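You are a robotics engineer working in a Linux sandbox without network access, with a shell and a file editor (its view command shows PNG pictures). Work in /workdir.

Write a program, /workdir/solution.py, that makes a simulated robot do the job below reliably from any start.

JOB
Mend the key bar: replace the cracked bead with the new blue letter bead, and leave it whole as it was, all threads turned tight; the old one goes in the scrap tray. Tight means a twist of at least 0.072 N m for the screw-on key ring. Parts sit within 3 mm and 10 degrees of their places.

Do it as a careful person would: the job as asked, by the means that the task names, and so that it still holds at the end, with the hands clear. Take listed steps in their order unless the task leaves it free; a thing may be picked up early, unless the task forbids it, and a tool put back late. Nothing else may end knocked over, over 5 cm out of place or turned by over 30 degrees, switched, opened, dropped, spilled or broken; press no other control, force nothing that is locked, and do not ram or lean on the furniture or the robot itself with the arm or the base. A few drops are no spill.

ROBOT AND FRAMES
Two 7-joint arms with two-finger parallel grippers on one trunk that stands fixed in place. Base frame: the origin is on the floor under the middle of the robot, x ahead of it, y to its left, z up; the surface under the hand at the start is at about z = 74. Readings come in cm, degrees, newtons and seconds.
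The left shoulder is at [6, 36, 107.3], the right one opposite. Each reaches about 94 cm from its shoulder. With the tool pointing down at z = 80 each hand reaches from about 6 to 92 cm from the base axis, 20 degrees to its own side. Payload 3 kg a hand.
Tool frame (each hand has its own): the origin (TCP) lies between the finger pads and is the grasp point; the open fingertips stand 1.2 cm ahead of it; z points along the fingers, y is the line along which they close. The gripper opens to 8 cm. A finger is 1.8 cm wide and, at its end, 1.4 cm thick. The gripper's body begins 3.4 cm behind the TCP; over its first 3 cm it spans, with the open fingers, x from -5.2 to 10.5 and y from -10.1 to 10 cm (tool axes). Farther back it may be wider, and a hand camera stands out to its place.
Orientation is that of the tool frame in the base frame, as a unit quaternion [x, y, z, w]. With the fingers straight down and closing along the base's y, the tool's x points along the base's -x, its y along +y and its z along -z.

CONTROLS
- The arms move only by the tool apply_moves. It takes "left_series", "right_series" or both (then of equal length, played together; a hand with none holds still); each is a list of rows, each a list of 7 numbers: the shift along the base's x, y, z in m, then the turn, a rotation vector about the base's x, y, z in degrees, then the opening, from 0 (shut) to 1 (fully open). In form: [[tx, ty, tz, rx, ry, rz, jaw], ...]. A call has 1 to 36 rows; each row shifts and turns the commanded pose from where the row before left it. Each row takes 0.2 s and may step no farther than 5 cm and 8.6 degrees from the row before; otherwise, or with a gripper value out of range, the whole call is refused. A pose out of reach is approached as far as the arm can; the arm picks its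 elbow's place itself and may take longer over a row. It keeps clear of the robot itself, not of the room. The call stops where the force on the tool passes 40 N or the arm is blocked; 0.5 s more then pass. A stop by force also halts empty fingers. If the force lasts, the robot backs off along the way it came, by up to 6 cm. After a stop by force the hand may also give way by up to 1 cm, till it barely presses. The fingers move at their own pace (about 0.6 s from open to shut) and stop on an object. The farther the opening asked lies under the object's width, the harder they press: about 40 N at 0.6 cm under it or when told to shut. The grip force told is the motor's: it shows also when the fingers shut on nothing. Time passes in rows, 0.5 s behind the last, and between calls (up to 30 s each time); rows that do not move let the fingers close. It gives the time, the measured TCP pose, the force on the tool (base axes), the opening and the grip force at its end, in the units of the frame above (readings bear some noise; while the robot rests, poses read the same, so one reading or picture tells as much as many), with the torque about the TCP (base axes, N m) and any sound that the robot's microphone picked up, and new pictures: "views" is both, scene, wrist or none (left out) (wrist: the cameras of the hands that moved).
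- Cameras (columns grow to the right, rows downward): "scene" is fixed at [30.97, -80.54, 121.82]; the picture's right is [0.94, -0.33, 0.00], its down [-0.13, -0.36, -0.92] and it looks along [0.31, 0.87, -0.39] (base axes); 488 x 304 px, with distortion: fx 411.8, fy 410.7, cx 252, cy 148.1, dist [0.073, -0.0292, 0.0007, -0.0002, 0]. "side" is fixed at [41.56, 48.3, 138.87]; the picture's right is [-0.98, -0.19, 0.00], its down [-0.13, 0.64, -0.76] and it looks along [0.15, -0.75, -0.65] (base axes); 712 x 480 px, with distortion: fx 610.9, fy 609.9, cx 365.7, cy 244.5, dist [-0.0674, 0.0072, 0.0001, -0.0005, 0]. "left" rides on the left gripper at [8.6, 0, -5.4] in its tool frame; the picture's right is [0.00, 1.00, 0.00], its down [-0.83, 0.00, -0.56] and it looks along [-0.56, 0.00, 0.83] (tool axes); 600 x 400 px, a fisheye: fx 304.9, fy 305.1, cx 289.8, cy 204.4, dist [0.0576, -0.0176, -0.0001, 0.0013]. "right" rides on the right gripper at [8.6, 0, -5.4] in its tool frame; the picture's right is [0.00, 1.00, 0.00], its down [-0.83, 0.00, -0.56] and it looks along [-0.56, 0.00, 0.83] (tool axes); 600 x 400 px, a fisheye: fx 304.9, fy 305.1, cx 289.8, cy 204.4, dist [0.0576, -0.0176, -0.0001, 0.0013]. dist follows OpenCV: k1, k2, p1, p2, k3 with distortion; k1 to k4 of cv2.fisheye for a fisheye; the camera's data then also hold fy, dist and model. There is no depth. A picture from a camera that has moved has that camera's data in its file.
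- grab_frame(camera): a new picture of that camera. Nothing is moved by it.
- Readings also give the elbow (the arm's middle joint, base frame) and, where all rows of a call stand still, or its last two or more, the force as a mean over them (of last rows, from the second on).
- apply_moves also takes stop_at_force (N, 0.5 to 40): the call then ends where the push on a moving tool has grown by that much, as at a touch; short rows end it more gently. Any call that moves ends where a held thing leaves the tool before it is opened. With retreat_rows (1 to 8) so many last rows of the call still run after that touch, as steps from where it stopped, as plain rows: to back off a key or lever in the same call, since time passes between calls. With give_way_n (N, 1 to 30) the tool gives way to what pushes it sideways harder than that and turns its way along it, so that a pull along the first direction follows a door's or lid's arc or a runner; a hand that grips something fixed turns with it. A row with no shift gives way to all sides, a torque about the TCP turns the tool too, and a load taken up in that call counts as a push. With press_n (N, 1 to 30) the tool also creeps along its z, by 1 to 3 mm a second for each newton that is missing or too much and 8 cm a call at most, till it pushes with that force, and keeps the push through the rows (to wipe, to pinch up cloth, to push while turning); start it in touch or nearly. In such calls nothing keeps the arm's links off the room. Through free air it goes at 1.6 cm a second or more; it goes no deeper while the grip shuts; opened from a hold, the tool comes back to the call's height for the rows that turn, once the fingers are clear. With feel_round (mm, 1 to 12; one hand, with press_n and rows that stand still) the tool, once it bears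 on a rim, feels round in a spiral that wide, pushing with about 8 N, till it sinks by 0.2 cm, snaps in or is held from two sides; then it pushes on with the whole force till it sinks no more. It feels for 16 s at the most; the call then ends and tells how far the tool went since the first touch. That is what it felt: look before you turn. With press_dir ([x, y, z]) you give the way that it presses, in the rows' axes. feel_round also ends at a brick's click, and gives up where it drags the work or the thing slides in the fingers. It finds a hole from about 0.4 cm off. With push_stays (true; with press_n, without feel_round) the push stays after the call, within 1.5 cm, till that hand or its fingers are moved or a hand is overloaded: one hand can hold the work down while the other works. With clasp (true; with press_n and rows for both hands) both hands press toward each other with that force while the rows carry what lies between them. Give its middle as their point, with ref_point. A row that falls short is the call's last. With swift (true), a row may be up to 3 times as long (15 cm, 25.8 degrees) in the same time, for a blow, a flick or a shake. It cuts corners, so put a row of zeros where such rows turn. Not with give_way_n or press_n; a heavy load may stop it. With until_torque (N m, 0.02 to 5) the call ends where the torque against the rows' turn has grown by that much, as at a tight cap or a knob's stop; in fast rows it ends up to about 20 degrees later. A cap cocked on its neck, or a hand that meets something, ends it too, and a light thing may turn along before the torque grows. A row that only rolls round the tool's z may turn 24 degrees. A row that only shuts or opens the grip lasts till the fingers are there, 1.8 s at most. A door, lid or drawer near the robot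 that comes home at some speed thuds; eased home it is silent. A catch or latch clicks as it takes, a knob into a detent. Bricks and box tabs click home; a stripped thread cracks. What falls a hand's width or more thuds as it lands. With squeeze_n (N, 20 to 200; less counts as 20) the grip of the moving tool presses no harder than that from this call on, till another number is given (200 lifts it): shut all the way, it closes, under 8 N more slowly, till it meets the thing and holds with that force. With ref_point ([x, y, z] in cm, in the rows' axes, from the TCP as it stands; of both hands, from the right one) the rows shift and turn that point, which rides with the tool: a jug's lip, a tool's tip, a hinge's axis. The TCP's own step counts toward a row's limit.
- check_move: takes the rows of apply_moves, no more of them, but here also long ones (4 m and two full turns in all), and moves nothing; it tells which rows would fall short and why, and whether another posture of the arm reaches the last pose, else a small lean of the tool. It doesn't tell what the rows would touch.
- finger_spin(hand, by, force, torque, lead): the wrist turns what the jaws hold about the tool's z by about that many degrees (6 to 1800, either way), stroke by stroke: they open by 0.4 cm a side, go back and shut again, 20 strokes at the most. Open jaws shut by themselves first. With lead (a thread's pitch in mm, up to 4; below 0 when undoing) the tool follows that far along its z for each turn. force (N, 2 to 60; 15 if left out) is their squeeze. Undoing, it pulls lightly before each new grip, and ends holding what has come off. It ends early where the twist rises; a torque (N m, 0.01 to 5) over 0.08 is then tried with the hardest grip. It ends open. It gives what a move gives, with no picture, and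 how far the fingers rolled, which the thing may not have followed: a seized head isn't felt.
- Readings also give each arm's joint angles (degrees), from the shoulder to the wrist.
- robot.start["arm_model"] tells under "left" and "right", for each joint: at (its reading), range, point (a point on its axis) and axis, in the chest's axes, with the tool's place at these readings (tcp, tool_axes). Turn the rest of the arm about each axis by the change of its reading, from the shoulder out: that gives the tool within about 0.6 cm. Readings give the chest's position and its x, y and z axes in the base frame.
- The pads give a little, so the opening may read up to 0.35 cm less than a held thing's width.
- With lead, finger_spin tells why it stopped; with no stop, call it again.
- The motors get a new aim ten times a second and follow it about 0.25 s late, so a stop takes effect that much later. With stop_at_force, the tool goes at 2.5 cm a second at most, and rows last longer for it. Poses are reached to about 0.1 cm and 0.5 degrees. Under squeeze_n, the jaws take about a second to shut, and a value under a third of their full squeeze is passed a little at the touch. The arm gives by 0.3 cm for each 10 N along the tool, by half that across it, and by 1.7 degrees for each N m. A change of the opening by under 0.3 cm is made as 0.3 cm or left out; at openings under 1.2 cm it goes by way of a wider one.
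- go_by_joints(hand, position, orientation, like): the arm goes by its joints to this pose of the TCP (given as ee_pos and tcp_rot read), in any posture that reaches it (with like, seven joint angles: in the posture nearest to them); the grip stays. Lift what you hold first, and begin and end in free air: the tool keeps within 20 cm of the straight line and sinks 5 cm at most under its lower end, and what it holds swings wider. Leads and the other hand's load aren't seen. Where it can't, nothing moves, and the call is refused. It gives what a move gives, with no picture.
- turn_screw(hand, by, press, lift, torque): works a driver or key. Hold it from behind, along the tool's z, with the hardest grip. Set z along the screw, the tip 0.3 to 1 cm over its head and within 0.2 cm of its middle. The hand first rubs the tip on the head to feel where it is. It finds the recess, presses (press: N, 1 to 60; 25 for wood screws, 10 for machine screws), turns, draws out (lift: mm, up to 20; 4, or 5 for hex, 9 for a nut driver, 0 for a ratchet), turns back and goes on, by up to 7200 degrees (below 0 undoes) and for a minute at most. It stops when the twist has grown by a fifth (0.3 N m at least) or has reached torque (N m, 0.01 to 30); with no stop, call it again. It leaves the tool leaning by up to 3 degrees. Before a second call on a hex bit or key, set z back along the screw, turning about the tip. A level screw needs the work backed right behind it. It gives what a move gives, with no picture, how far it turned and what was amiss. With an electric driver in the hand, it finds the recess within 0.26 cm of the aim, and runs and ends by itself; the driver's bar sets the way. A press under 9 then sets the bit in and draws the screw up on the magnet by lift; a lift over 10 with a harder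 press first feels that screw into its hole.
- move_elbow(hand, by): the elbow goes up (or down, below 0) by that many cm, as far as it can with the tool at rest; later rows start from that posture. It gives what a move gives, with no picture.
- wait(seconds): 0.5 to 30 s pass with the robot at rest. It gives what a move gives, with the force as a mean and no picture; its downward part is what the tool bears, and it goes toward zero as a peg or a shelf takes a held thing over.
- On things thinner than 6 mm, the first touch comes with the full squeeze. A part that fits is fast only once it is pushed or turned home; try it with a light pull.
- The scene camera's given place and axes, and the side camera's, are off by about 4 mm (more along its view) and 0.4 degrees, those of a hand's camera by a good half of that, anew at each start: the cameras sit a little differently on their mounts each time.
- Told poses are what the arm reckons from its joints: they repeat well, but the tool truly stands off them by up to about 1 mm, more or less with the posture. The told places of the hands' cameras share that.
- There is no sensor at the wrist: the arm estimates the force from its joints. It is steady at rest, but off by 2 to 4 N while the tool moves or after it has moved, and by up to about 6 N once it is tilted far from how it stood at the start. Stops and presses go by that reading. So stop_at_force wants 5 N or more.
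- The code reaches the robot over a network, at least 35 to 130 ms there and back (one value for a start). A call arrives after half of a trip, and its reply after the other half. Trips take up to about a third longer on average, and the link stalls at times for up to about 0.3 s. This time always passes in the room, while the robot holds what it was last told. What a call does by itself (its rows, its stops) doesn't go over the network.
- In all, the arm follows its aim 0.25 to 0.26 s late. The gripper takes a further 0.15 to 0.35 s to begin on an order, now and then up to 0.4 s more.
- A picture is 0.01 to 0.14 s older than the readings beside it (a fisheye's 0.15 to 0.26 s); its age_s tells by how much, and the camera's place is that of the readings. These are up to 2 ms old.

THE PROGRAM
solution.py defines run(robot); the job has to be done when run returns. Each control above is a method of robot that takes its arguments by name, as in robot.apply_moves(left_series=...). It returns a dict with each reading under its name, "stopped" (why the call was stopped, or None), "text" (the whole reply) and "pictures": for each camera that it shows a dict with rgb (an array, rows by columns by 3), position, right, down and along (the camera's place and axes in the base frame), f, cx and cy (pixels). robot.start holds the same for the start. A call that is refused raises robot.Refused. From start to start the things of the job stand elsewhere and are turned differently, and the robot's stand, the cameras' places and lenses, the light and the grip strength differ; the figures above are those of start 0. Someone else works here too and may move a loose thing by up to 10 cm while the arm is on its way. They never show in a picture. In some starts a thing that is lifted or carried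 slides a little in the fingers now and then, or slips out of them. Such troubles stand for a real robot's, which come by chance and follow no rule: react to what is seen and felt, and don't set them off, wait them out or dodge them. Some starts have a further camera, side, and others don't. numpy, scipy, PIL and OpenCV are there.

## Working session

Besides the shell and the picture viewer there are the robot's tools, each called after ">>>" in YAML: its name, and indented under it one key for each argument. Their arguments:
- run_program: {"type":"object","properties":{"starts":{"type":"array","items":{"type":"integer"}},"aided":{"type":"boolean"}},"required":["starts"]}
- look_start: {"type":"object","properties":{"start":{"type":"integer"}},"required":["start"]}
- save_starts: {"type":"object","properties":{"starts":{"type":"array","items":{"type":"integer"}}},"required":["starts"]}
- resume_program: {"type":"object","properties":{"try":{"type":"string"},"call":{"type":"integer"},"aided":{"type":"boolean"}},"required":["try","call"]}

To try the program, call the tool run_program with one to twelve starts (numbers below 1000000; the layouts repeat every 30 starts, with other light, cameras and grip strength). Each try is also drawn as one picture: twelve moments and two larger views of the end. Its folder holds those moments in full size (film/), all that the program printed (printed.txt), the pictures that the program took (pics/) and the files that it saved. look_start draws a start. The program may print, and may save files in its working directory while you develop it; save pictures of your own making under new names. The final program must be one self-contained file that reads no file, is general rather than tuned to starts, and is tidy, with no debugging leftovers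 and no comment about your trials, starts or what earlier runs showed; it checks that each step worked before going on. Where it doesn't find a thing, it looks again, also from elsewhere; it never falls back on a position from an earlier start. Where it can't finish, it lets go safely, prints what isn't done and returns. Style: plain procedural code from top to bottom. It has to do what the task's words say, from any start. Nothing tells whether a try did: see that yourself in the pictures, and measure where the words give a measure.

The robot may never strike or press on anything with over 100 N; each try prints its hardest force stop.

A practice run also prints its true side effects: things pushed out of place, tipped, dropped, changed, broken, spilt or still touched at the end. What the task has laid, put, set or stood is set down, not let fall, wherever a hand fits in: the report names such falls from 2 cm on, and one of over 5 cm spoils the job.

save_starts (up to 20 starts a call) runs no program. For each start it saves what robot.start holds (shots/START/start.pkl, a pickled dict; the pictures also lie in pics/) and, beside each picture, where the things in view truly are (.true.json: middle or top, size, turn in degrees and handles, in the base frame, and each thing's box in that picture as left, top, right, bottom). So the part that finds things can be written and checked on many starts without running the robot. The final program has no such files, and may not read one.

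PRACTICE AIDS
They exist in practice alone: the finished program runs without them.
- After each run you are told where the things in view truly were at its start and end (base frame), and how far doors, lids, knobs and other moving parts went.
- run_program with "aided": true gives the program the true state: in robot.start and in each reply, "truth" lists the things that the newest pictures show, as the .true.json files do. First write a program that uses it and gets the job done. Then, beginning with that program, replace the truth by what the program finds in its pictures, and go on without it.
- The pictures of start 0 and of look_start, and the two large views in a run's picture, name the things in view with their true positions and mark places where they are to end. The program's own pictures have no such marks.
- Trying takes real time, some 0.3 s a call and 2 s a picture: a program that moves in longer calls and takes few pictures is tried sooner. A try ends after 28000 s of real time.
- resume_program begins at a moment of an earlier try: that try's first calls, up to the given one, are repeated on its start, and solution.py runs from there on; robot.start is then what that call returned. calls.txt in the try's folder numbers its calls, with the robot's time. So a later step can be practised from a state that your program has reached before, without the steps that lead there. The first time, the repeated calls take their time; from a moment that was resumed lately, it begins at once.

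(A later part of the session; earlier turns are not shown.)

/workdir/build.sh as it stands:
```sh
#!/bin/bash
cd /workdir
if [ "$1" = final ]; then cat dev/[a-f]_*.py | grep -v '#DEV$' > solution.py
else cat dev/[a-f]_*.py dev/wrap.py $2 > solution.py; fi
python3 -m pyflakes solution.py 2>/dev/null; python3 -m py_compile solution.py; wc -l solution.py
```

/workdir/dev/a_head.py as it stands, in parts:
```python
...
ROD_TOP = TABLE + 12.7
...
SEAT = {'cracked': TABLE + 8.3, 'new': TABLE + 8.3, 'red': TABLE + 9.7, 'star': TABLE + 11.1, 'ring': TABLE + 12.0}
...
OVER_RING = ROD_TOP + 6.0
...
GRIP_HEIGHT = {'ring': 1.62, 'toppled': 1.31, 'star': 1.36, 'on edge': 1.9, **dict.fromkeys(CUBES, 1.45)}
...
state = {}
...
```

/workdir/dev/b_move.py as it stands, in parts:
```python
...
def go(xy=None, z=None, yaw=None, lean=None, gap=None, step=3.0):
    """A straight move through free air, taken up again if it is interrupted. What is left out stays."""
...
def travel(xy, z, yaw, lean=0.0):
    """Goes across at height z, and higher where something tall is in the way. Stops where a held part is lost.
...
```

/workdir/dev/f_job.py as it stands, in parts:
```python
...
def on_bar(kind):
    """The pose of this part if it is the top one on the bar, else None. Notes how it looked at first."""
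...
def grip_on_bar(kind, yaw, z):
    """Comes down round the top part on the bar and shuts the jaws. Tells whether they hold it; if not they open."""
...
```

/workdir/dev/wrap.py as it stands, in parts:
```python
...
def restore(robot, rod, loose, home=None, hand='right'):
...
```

View /workdir/runs/045_start110/film.png

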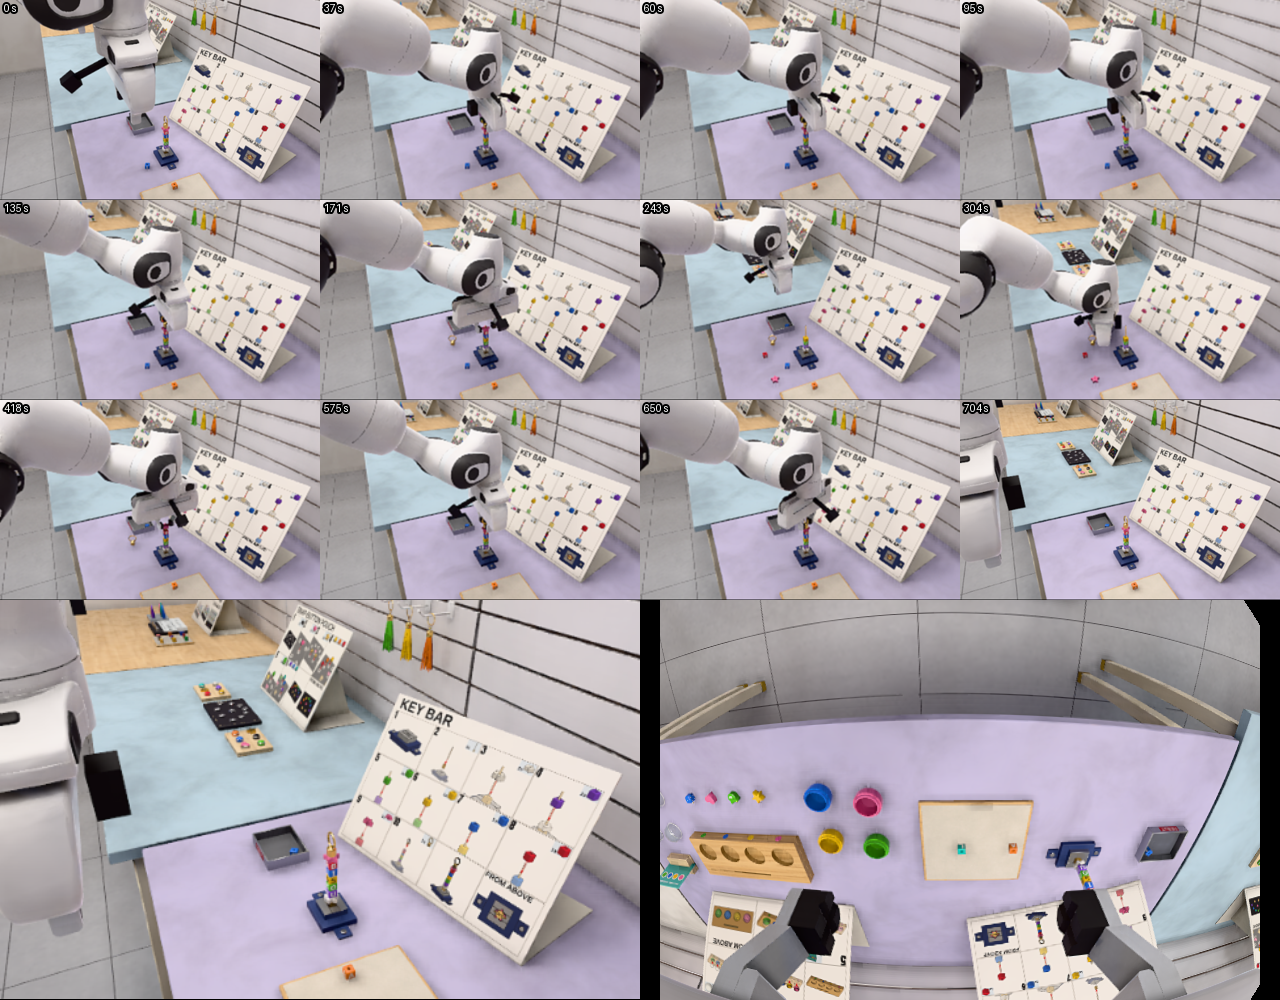

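```bash
cd /workdir && sed -n 1,38p runs/045_start110/log.txt | grep -v ' side ' | cut -c1-170; cat runs/045_start110/printed.txt; grep -l 'right \[\]' runs/*/log.txt; ls runs/045_start110/pics | grep -c true; ls runs/045_start111/pics | grep -c true
```

```text
9 #9 lens [189.67 181.   208.63] [ 0.08 -0.21  0.1 ]
9 #9 tray [71.26  8.48 74.4  90.  ] 0.94
9 #9 things [([ 73.26, -11.52])] (([81.32, 20.28]), ([0.97, 0.24])) [([ 66.21, -13.46])]
20 #16 fit ring [ 73.52 -11.58  85.92  91.38] 1.1  ERR [ 0.02  0.02 -0.08  1.38] tilt0
20 #16 star yaw 90
20 #16 rod [ 73.53 -11.58]  ERR [ 0.03 -0.08] yaw-90.0 tilt0
26 #20 gripped ring 1.42 24.3 [ 73.54 -11.55  87.61]  HELD [-0.04 -0.05 -1.61] yaw-90.0 tilt0 STAR-90.0 RED-90.0 BAR z75.2 yaw-90.0 tilt0
83 #60 lift test 0.45 0.6 1.39  HELD [ 0.01  0.   -1.73] yaw163.0 tilt1 STAR-86.0 RED-86.0 BAR z75.7 yaw-86.0 tilt1
95 #70 lift test 0.5 0.6 1.39  HELD [ 0.13 -0.02 -1.72] yaw-17.0 tilt1 STAR-86.0 RED-86.0 BAR z75.7 yaw-87.0 tilt1
106 #80 lift test 0.5 0.6 1.39  HELD [ 0.03  0.06 -1.65] yaw163.0 tilt1 STAR-87.0 RED-87.0 BAR z75.7 yaw-87.0 tilt1
118 #90 lift test 0.55 0.6 1.39  HELD [ 0.08  0.   -1.69] yaw-18.0 tilt0 STAR-86.0 RED-86.0 BAR z75.7 yaw-86.0 tilt1
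129 #100 lift test 0.6 0.6 1.39  HELD [ 0.1  -0.01 -1.63] yaw162.0 tilt1 STAR-87.0 RED-87.0 BAR z75.7 yaw-87.0 tilt1
140 #110 lift test 0.05 0.6 1.39  HELD [ 0.17  0.01 -1.62] yaw-18.0 tilt1 STAR-87.0 RED-87.0 BAR z75.2 yaw-87.0 tilt0
142 #113 lift test 0.1 1.2 1.39  HELD [ 0.14  0.01 -1.6 ] yaw-18.0 tilt1 STAR-87.0 RED-87.0 BAR z75.2 yaw-87.0 tilt0
142 #113 off after 2160
144 #115 choice 0 0.0 [ 65.53  -1.08  75.62 180.     0.  ] 2.8899999999999997 0.0
152 #119 setting ring 0.02 [-1.6, 0.2, 5.0]  HELD [ 0.15 -0.05 -1.64] yaw-17.0 tilt0
165 #128 fit star [ 73.48 -11.54  85.03  93.57] 0.6  ERR [-0.12 -0.04 -0.07  0.57] tilt0
173 #136 gripped star 2.27 24.3 [ 73.67 -11.64  86.38]  HELD [ 0.03  0.14 -1.28] yaw-86.0 tilt0 BAR z75.2 yaw-87.0 tilt0
174 #138 choice 0 0.0 [ 61.53 -17.08  75.36  93.57   0.  ] 3.77 0.0
184 #142 setting star -0.03 [-1.3, -0.3, 3.5]  HELD [ 0.01  0.19 -1.33] yaw-86.0 tilt0
195 #151 fit red [ 73.48 -11.54  83.53  92.81] 0.6  ERR [-0.02 -0.04 -0.17 -0.19] tilt0
195 #151 rod [ 73.49 -11.55]  ERR [-0.01 -0.05] yaw-87.0 tilt0
205 #161 gripped red 1.36 24.3 [ 73.49 -11.58  85.14]  HELD [ 0.01  0.08 -1.44] yaw-87.0 tilt0 BAR z75.2 yaw-87.0 tilt0
207 #163 choice 0 0.0 [61.49 -6.05 75.45 92.81  0.  ] 2.8600000000000003 0.0
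216 #167 setting red -0.02 [-3.3, 0.2, 3.8]  HELD [-0.03  0.02 -1.43] yaw-87.0 tilt0
226 #176 fit cracked [ 73.47 -11.53  82.11  93.34] 0.8  ERR [-0.03 -0.03 -0.19  0.34] tilt0
226 #176 rod [ 73.48 -11.54]  ERR [-0.02 -0.04] yaw-87.0 tilt0
237 #186 gripped cracked 1.36 23.5 [ 73.5  -11.51  83.76]  HELD [ 0.    0.01 -1.46] yaw-87.0 tilt0 BAR z75.2 yaw-87.0 tilt0
243 #188 STOP stopped in row 13 (right hand): the held thing left the tool; the comm ['heard: thud'] [71.24, 8.43, 89.5] [-1.4, -0.2, 0.0]
244 #190 LOST cracked [71.24  8.45 89.51]
The key bar is mended.
runs/013_start3/log.txt
runs/015_start12/log.txt
runs/016_start0/log.txt
runs/045_start110/log.txt
0
0
```

```bash
cd /workdir && sed -n 186,192p runs/045_start110/calls.txt; cp solution.py /tmp/solution_dev.py; cat > solution.py <<'E'
def run(robot):
    print('start', str(robot.start.get('truth'))[:300], robot.start['text'][-300:])
    for cam in ('right', 'scene'):
        r = robot.grab_frame(camera=cam)
        print(cam, [k for k in r if 'left' not in k and 'right' not in k], str(r.get('truth'))[:400])
E
```

```text
186 237.0 s grab_frame
187 239.4 s apply_moves
188 242.6 s apply_moves
189 243.8 s wait
190 243.9 s grab_frame
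191 244.3 s grab_frame
192 245.8 s apply_moves
```

>>> resume_program:
  try: "045_start110"
  call: 191
  aided: true

```text
start 110: the program ran to its end; ended at 245 s after 2 calls; force stops 0; side effects: none; picture: runs/046_start110/film.png
truly, at the start (base frame, cm): bead bar middle [73.5, -11.5, 81.0], turned -90.0 degrees; flower bead middle [73.5, -11.5, 77.6], turned -90.0 degrees; letter bead middle [73.5, -11.5, 78.8], turned -90.0 degrees; letter bead middle [73.5, -11.5, 80.2], turned -90.0 degrees; letter bead middle [73.5, -11.5, 81.6], turned -90.0 degrees; letter bead middle [66.5, -13.5, 74.7], turned -115.0 degrees; letter bead middle [73.5, -11.5, 84.4], turned -90.0 degrees; star bead middle [73.6, -11.5, 85.5], turned -90.0 degrees; screw-on key ring middle [73.5, -11.6, 88.0], turned -90.0 degrees; cracked bead middle [73.5, -11.5, 83.0], turned -90.0 degrees; scrap tray top [71.5, 8.5, 74.4], turned -90.0 degrees; spare bead middle [70.5, -24.6, 75.6], turned -89.0 degrees; spare bead middle [70.5, -33.8, 75.6], turned -86.0 degrees; felt bead board middle [70.5, -31.5, 74.5], turned -90.0 degrees; capsule cup middle [60.5, -49.0, 75.3], turned -90.0 degrees; capsule cup middle [70.0, -49.0, 75.3], turned -90.0 degrees
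truly, at the end (base frame, cm): 
start [] taken
right ['stopped', 'text', 'taken', 'truth', 'pictures'] []
scene ['stopped', 'text', 'taken', 'truth', 'pictures'] []
```

```bash
cd /workdir && cp /tmp/solution_dev.py solution.py; for f in $(grep -l 'LOST cracked' runs/0[2-4]*/log.txt runs/015*/log.txt); do echo $f; grep -A7 'LOST cracked' $f | grep -E 'LOST|cracked' | cut -c1-170 | head -5; done
```

```text
runs/039_start36/log.txt
425 #133 LOST cracked [74.34  0.66 85.11]  HELD [  0.36   0.04 -11.11] yaw149.0 tilt90
425 #134 setting cracked 9.66 [0.9, 0.7, 0.5]  HELD [  0.36   0.04 -11.11] yaw149.0 tilt90
430 #140 fit cracked [ 74.78   0.71  73.33 -31.34] 0.7  ERR [ 0.08  0.01 -0.67 -0.34] tilt90
434 #145 fit cracked [ 74.77   0.71  73.38 -30.95] 0.8  ERR [ 0.07  0.01 -0.62  0.05] tilt90
440 #152 fit cracked [ 74.78   0.71  73.6  -30.64] 1.0  ERR [ 0.08  0.01 -0.4   0.36] tilt90
runs/041_start4/log.txt
234 #188 LOST cracked [74.65  4.39 89.64]  HELD [  2.35  15.71 -15.24] yaw140.0 tilt90
292 #233 fit cracked [77.13 20.01 74.17 48.92] 0.6  ERR [ 0.13 -0.09 -0.23 -1.08] tilt90
296 #238 fit cracked [77.17 20.03 74.12 48.32] 0.9  ERR [ 0.17 -0.07 -0.28 -1.68] tilt90
runs/041_start6/log.txt
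331 #266 LOST cracked [ 49.97  26.01 109.88]  HELD [ 16.53  -9.51 -35.88] yaw180.0 tilt0
337 #271 fit cracked [66.83 16.3  73.51 -0.34] 1.2  ERR [ 0.33 -0.2  -0.49 -0.34] tilt0
349 #279 fit cracked [66.37 16.53 73.82  0.02] 1.0  ERR [-0.13  0.03 -0.18  0.02] tilt0
355 #286 fit cracked [66.44 16.58 73.86 -0.79] 0.7  ERR [-0.06  0.08 -0.14 -0.79] tilt0
362 #292 gripped cracked 1.37 22.1 0.03  HELD [ 0.06 -0.1  -1.48] yaw180.0 tilt0
runs/045_start110/log.txt
244 #190 LOST cracked [71.24  8.45 89.51]
259 #204 fit cracked [ 73.35   5.45  74.12 -36.19] 0.7
264 #210 fit cracked [ 73.36   5.55  73.99 -32.18] 1.1
runs/015_start13/log.txt
241 #185 LOST cracked  HELD [ -1.99  -0.28 -13.19] yaw173.0 tilt90
248 #193 fit cracked [69.4  18.32 74.29 -5.41] 1.2  ERR [ 0.2   0.12 -0.11  1.59] tilt90
```

```bash
cd /workdir && tail -4 runs/045_start114/calls.txt; tail -5 runs/045_start114/log.txt | cut -c1-200; cat > dev/x_torque.py <<'E'
def DEVRUN(robot):
    restore(robot, (63.5, -6.55), {})
    state['stack top'] = ROD_TOP
    travel(state['rod'], OVER_RING, 90)
    ring = on_bar('ring')
    grip_on_bar('ring', ring[3], SEAT['ring'] + GRIP_HEIGHT['ring'] + 0.1)
    out = []
    y = ring[3]
    for d in [3] * 1 + [-1.5] * 14 + [1.5] * 30:
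        y += d
        go(yaw=y)
        r = robot.wait(seconds=1.0)
        t = robot.grab_frame(camera='right')['truth'] if len(out) % 3 == 0 else []
        ry = [x['yaw'] for x in t if x['name'] in ('screw-on key ring', 'bead bar')]
        out.append(f"{y:.1f}:{r['right_wrist_torque'][2]:.2f}" + (str(ry) if ry else ''))
    print(' '.join(out))
E
./build.sh dev dev/x_torque.py
```

```text
516 698.0 s apply_moves
517 701.0 s apply_moves
518 701.1 s grab_frame
519 701.2 s grab_frame
695 #514 side 24 [0.01 0.01 0.02] 1.42
695 #514 rod [63.43 -6.54]  ERR [-0.07 -0.04] yaw-90.0 tilt0
701 #517 right [('bead b', -90.0, 0, 75.2), ('flower', -88.0, 0, 77.2), ('letter', -88.0, 0, 78.1), ('letter', -88.0, 0, 79.5), ('letter', -88.0, 0, 80.9), ('letter', -180.0, 0, 82.3), ('letter', -90.
701 #517 scene [('bead b', -90.0, 0, 75.2), ('flower', -88.0, 0, 77.2), ('letter', -88.0, 0, 78.1), ('letter', -88.0, 0, 79.5), ('letter', -88.0, 0, 80.9), ('letter', -180.0, 0, 82.3), ('letter', -90.
701 #517 END
1461 solution.py
```

>>> resume_program:
  try: "045_start114"
  call: 517
  aided: true

```text
start 114: the program ran to its end; ended at 835 s after 130 calls; force stops 0; side effects: kb ring is still touched; picture: runs/047_start114/film.png
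truly, at the start (base frame, cm): bead bar middle [63.5, -6.5, 81.0], turned -90.0 degrees; flower bead middle [63.5, -6.5, 77.6], turned -90.0 degrees; letter bead middle [63.5, -6.5, 78.8], turned -90.0 degrees; letter bead middle [63.5, -6.5, 80.2], turned -90.0 degrees; letter bead middle [63.5, -6.5, 81.6], turned -90.0 degrees; letter bead middle [74.3, -25.1, 75.6], turned 96.0 degrees; letter bead middle [63.5, -6.5, 84.4], turned -90.0 degrees; star bead middle [63.6, -6.5, 85.5], turned -90.0 degrees; screw-on key ring middle [63.5, -6.6, 88.0], turned -90.0 degrees; cracked bead middle [63.5, -6.5, 83.0], turned -90.0 degrees; scrap tray top [71.3, -3.7, 74.4], turned 114.0 degrees; spare bead middle [66.0, -27.6, 75.6], turned -80.0 degrees; spare bead middle [65.0, -18.4, 75.6], turned -83.0 degrees; felt bead board middle [65.8, -25.3, 74.5], turned -84.0 degrees; capsule cup middle [50.5, -44.0, 75.3], turned -90.0 degrees; capsule cup middle [60.0, -44.0, 75.3], turned -90.0 degrees
truly, at the end (base frame, cm): bead bar middle [63.5, -6.5, 81.0], turned -86.0 degrees; flower bead middle [63.5, -6.5, 77.6], turned -83.0 degrees; letter bead middle [63.5, -6.5, 78.8], turned -83.0 degrees; letter bead middle [63.5, -6.5, 80.2], turned -83.0 degrees; letter bead middle [63.5, -6.5, 81.6], turned -83.0 degrees; letter bead middle [63.5, -6.5, 83.0], turned -174.0 degrees; letter bead middle [63.5, -6.5, 84.4], turned -84.0 degrees; star bead middle [63.5, -6.5, 85.5], turned -82.0 degrees; screw-on key ring middle [63.5, -6.6, 88.0], turned -49.0 degrees; cracked bead middle [71.2, -3.7, 75.1], turned 175.0 degrees; scrap tray top [71.3, -3.7, 74.4], turned 114.0 degrees; scrap tray middle [71.3, -3.7, 75.1], turned 114.0 degrees; spare bead middle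 [65.0, -18.4, 75.6], turned -83.0 degrees; felt bead board middle [65.8, -25.3, 74.5], turned -84.0 degrees; spare bead middle [66.0, -27.6, 75.6], turned -80.0 degrees; leaflet middle [93.5, -6.3, 87.3], turned -87.0 degrees
97.4:-0.02[-87.0, -84.0] 95.9:0.03 94.4:-0.01 92.9:0.00[-92.0, -88.0] 91.4:0.05 89.9:0.19 88.4:0.19[-95.0, -93.0] 86.9:0.18 85.4:0.19 83.9:0.12[-95.0, -94.0] 82.4:0.03 80.9:0.04 79.4:0.09[-95.0, -94.0] 77.9:0.01 76.4:0.05 77.9:-0.04[-93.0, -93.0] 79.4:0.11 80.9:0.10 82.4:-0.06[-89.0, -88.0] 83.9:-0.08 85.4:-0.03 86.9:-0.07[-85.0, -84.0] 88.4:-0.14 89.9:-0.12 91.4:-0.06[-85.0, -79.0] 92.9:-0.04 94.4:-0.07 95.9:-0.15[-85.0, -75.0] 97.4:-0.11 98.9:-0.14 100.4:-0.20[-85.0, -70.0] 101.9:-0.21 103.4:-0.15 104.9:-0.13[-86.0, -66.0] 106.4:-0.13 107.9:-0.21 109.4:-0.19[-86.0, -61.0] 110.9:-0.23 112.4:-0.22 113.9:-0.16[-86.0, -57.0] 115.4:-0.09 116.9:0.00 118.4:0.05[-86.0, -52.0] 119.9:-0.03 121.4:-0.05
```

```bash
cd /workdir && ./build.sh dev; grep -h ' spin ' runs/04[145]*/log.txt | grep -v '\] None' | sed -E 's/^[0-9]+ #[0-9]+ spin \[[^]]*\] //; s/  HELD.*//' | sed -E 's/[0-9]+ degrees/N degrees/g' | cut -c1-330 | sort | uniq -c | sort -rn | head -12; for d in runs/045*; do grep -h -E 'gripped ring' $d/log.txt | head -1 | awk '{printf "%s ", $6}'; grep -h ' spin ' $d/log.txt | tail -2 | sed -E 's/.*HELD \[[^]]*\] yaw([-0-9.]+).*BAR z[0-9.]+ yaw([-0-9.]+).*/\1,\2/' | cut -c1-20 | tr '\n' ' '; echo; done
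```

```text
1445 solution.py
     13 the twist at the wrist rose to the torque asked for ['fingers rolled: 2.0', 'strokes: 2', 'stopped: the twist at the wrist rose to the torque asked for']
     13 the twist at the wrist rose to the torque asked for ['fingers rolled: 101.0', 'strokes: 3', 'stopped: the twist at the wrist rose to the torque asked for']
     10 the twist at the wrist rose to the torque asked for ['fingers rolled: 94.0', 'strokes: 3', 'stopped: the twist at the wrist rose to the torque asked for']
      8 the twist at the wrist rose to the torque asked for ['fingers rolled: 9.0', 'strokes: 2', 'stopped: the twist at the wrist rose to the torque asked for']
      5 the twist at the wrist rose to the torque asked for ['fingers rolled: 3.0', 'strokes: 2', 'stopped: the twist at the wrist rose to the torque asked for']
      4 the twist at the wrist rose to the torque asked for ['fingers rolled: 12.0', 'strokes: 2', 'stopped: the twist at the wrist rose to the torque asked for']
      3 the twist at the wrist rose to the torque asked for ['fingers rolled: 95.0', 'strokes: 3', 'stopped: the twist at the wrist rose to the torque asked for']
      2 the twist at the wrist rose to the torque asked for ['fingers rolled: 105.0', 'strokes: 3', 'stopped: the twist at the wrist rose to the torque asked for']
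      2 the twist at the wrist rose to the torque asked for ['fingers rolled: 102.0', 'strokes: 3', 'stopped: the twist at the wrist rose to the torque asked for']
      1 the twist at the wrist rose to the torque asked for ['fingers rolled: 8.0', 'strokes: 2', 'stopped: the twist at the wrist rose to the torque asked for']
      1 the twist at the wrist rose to the torque asked for ['fingers rolled: 48.0', 'strokes: 2', 'stopped: the twist at the wrist rose to the torque asked for']
      1 the twist at the wrist rose to the torque asked for ['fingers rolled: 20.0', 'strokes: 2', 'stopped: the twist at the wrist rose to the torque asked for']
31.5 -88.0,-92.0 -92.0,-90.0 
33.8 -86.0,-94.0 -94.0,-92.0 
24.3 650 #462 spin [ 73.4 663 #465 spin [ 73.5 
35.9 -81.0,-94.0 -88.0,-91.0 
37.2 -85.0,-92.0 -95.0,-94.0 
29.7 -81.0,-93.0 -88.0,-92.0 
35.0 -86.0,-93.0 -90.0,-91.0 
31.4 -90.0,-92.0 -93.0,-90.0 
32.1 -82.0,-91.0 -90.0,-91.0 
34.2 -87.0,-91.0 -90.0,-92.0 
23.7 -87.0,-94.0 -94.0,-91.0 
27.1 -85.0,-94.0 -94.0,-93.0 
```

```bash
cd /workdir && for s in 114 111 93; do grep -E ' spin | step |fit ring| pinch ' runs/045_start$s/log.txt | tail -9 | sed -E "s/the twist.*HELD/HELD/; s/\('//g; s/', //g; s/\),//g" | cut -c1-170; echo; done
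```

```text
630 #454 fit ring [63.44 -6.5  85.9  92.73] 0.9  ERR [-0.06  0.1  -0.1   0.73] tilt0
644 #467 step [be-90 fl-89 le-89 le-89 le-89 le-179 le-89 st-82 sc-87)] barz 75.2 1.38 [0.1, -0.6, -2.0]
644 #467 pinch red 86 90 1.38
656 #477 fit ring [63.45 -6.52 85.92 94.42] 1.1  ERR [-0.05  0.08 -0.08  1.42] tilt0
668 #488 step [be-94 fl-96 le-96 le-96 le-96 le171 le-99 st-97 sc-90)] barz 75.2 2.25 [0.0, -0.5, -1.3]
668 #488 pinch star 97.0 82.0 2.25
684 #504 step [be-90 fl-87 le-87 le-87 le-87 le-179 le-89 st-88 sc-86)] barz 75.2 1.38 [-0.8, 0.3, -2.0]
684 #504 pinch red 80.0 90.0 1.38
695 #514 fit ring [63.44 -6.5  85.9  94.39] 1.1  ERR [-0.06  0.1  -0.1   1.39] tilt0

718 #535 pinch star 72.0 99.0 2.24
734 #551 step [be-90 fl-85 le-85 le-85 le-85 le-180 le-89 st-98 sc-90)] barz 75.2 1.39 [-0.5, 3.8, 1.7]
734 #551 pinch red 101.0 91.0 1.39
746 #561 fit ring [63.52 -6.52 85.96 91.34] 1.3  ERR [ 0.02  0.08 -0.04  2.34] tilt0
759 #572 step [be-86 fl-77 le-76 le-76 le-76 le-170 le-78 st-82 sc-87)] barz 75.2 2.24 [0.4, 2.4, 0.3]
759 #572 pinch star 83.0 99.0 2.24
775 #588 step [be-90 fl-83 le-83 le-83 le-83 le-180 le-89 st-93 sc-91)] barz 75.2 1.39 [-1.0, 3.0, 0.8]
775 #588 pinch red 101.0 91.0 1.39
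787 #598 fit ring [63.52 -6.46 85.94 90.99] 1.1  ERR [ 0.02  0.04 -0.06  1.99] tilt0

637 #467 spin [78.44 -6.5  87.63  0.12 -0.34] None ['chest axes: [[1.0, 0.0, 0.0], [0.0, 1.0, 0.0], [0.0, 0.0, 1.0]]'fingers rolled: 180.0'strokes: 2']  HELD [ 0.16  0.  
651 #473 spin [78.5  -6.5  87.72  0.46 -0.12] None ['chest axes: [[1.0, 0.0, 0.0], [0.0, 1.0, 0.0], [0.0, 0.0, 1.0]]'fingers rolled: 180.0'strokes: 2']  HELD [-0.1   0.  
664 #479 spin [78.45 -6.42 87.66  0.23 -0.  ] None ['chest axes: [[1.0, 0.0, 0.0], [0.0, 1.0, 0.0], [0.0, 0.0, 1.0]]'fingers rolled: 180.0'strokes: 2']  HELD [ 0.05 -0.08
686 #485 spin [ 78.42  -6.47  87.72 117.17   0.23] HELD [ 0.08 -0.13 -1.72] yaw-87.0 tilt0 STAR-91.0 RED-90.0 BAR z75.2 yaw-91.0 tilt0
699 #488 spin [ 78.42  -6.51  87.74 104.54   0.18] HELD [ 0.08 -0.09 -1.74] yaw-90.0 tilt0 STAR-92.0 RED-91.0 BAR z75.2 yaw-92.0 tilt0
707 #495 fit ring [78.49 -6.53 85.85 92.24] 1.0  ERR [-0.01  0.07 -0.15  2.24] tilt0
722 #508 step [be-90 fl-90 le-90 le-90 le-90 le90 le-90 st-91 sc-88)] barz 75.2 1.38 [0.5, 0.5, 0.0]
722 #508 pinch red 86 90 1.38
734 #518 fit ring [78.53 -6.55 85.84 93.37] 1.2  ERR [ 0.03  0.05 -0.16  1.37] tilt0
```

```bash
cd /workdir && sed -n '/^def DEVRUN/,$p' runs/042_start22/solution.py; cat runs/042_start22/printed.txt | head -20; grep -v ' side ' runs/042_start22/log.txt | tail -25 | cut -c1-200
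```

```text
def DEVRUN(robot):
    restore(robot, (63.52,-6.61), {})
    ring = on_bar('ring'); note('ring', ring)
    grip_on_bar('ring', ring[3], SEAT['ring'] + GRIP_HEIGHT['ring'] + .1)
    for d in [0] + [-6] * 16:
        go(yaw=aim()[3] + d)
        r = robot.wait(seconds=0.6); state['readings'].update(r)
        note('tq', round(aim()[3]), reading('wrist_torque'), [l for l in r['text'].split('\n') if 'heard' in l], held='ring')
    go(gap=3.7)
654 #18 fit ring [ 63.54  -6.52  85.88 119.34] 1.0  ERR [ 0.04  0.08 -0.12 -0.66] tilt0
654 #18 star yaw 87
654 #18 rod [63.58 -6.53]
654 #18 ring [ 63.54  -6.52  85.88 119.34]
664 #28 gripped ring 1.4 44.5 [63.55 -6.5  87.72]  HELD [ 0.05  0.   -1.72] yaw-60.0 tilt1 STAR-90.0 RED-92.0 BAR z75.2 yaw-92.0 tilt1
666 #31 tq 119 [0.03, 0.15, 0.17] []  HELD [ 0.05  0.   -1.72] yaw-60.0 tilt1 STAR-90.0 RED-92.0 BAR z75.2 yaw-92.0 tilt1
668 #34 tq 113 [-0.02, 0.07, 0.29] []  HELD [ 0.04  0.   -1.72] yaw-66.0 tilt1 STAR-93.0 RED-94.0 BAR z75.2 yaw-95.0 tilt1
670 #37 tq 107 [0.01, -0.02, 0.34] []  HELD [ 0.05  0.01 -1.72] yaw-72.0 tilt1 STAR-93.0 RED-94.0 BAR z75.2 yaw-95.0 tilt1
672 #40 tq 101 [0.08, -0.08, 0.21] []  HELD [ 0.04 -0.07 -1.72] yaw-77.0 tilt0 STAR-93.0 RED-95.0 BAR z75.2 yaw-95.0 tilt0
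674 #43 tq 95 [0.06, -0.01, 0.18] []  HELD [ 0.08 -0.06 -1.71] yaw-81.0 tilt1 STAR-93.0 RED-95.0 BAR z75.2 yaw-95.0 tilt0
677 #46 tq 89 [0.18, -0.06, 0.09] []  HELD [ 0.03  0.02 -1.72] yaw-80.0 tilt1 STAR-92.0 RED-94.0 BAR z75.2 yaw-94.0 tilt1
679 #49 tq 83 [-0.02, -0.04, 0.14] []  HELD [ 0.04 -0.09 -1.72] yaw-81.0 tilt0 STAR-93.0 RED-95.0 BAR z75.2 yaw-95.0 tilt0
681 #52 tq 77 [0.02, -0.02, 0.22] []  HELD [ 0.03 -0.07 -1.71] yaw-86.0 tilt0 STAR-94.0 RED-95.0 BAR z75.2 yaw-95.0 tilt0
683 #55 tq 71 [0.1, -0.11, 0.24] []  HELD [ 0.03 -0.07 -1.71] yaw-91.0 tilt0 STAR-94.0 RED-96.0 BAR z75.2 yaw-96.0 tilt0
685 #58 tq 65 [-0.07, 0.0, 0.24] []  HELD [ 0.03 -0.06 -1.71] yaw-96.0 tilt0 STAR-94.0 RED-96.0 BAR z75.2 yaw-96.0 tilt0
687 #61 tq 59 [-0.07, -0.06, 0.38] []  HELD [-0.06 -0.06 -1.71] yaw-101.0 tilt0 STAR-94.0 RED-96.0 BAR z75.2 yaw-96.0 tilt0
689 #64 tq 53 [0.1, -0.11, 0.3] []  HELD [-0.06 -0.05 -1.71] yaw-106.0 tilt0 STAR-95.0 RED-96.0 BAR z75.2 yaw-96.0 tilt0
691 #67 tq 47 [0.18, 0.01, 0.29] []  HELD [-0.05 -0.06 -1.71] yaw-110.0 tilt0 STAR-95.0 RED-97.0 BAR z75.2 yaw-96.0 tilt0
693 #70 tq 41 [0.2, 0.07, 0.41] []  HELD [-0.05 -0.04 -1.71] yaw-114.0 tilt0 STAR-95.0 RED-97.0 BAR z75.2 yaw-97.0 tilt0
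695 #73 tq 35 [0.24, 0.0, 0.34] []  HELD [-0.05 -0.05 -1.71] yaw-116.0 tilt0 STAR-95.0 RED-97.0 BAR z75.2 yaw-97.0 tilt0
697 #76 tq 29 [0.17, 0.08, 0.33] []  HELD [-0.04 -0.04 -1.71] yaw-121.0 tilt0 STAR-95.0 RED-97.0 BAR z75.2 yaw-97.0 tilt0
699 #79 tq 23 [0.18, -0.24, 0.35] []  HELD [-0.09 -0.05 -1.71] yaw-126.0 tilt0 STAR-96.0 RED-98.0 BAR z75.2 yaw-97.0 tilt0
700 #80 right [('flower', -92.0, 0, 77.2), ('letter', -92.0, 0, 78.1), ('letter', -92.0, 0, 79.5), ('letter', -92.0, 0, 80.9), ('letter', -3.0, 0, 82.3), ('letter', -94.0, 0, 83.7), ('star b', -92.0, 
700 #80 scene [('flower', -92.0, 0, 77.2), ('letter', -92.0, 0, 78.1), ('letter', -92.0, 0, 79.5), ('letter', -92.0, 0, 80.9), ('letter', -3.0, 0, 82.3), ('letter', -94.0, 0, 83.7), ('star b', -92.0, 
700 #80 END
```

```bash
cd /workdir; wc -l dev/[a-f]_*.py; ./build.sh dev
```

```text
  117 dev/a_head.py
  235 dev/b_move.py
  329 dev/c_see.py
  105 dev/d_plan.py
  243 dev/e_parts.py
  343 dev/f_job.py
 1372 total
1445 solution.py
```

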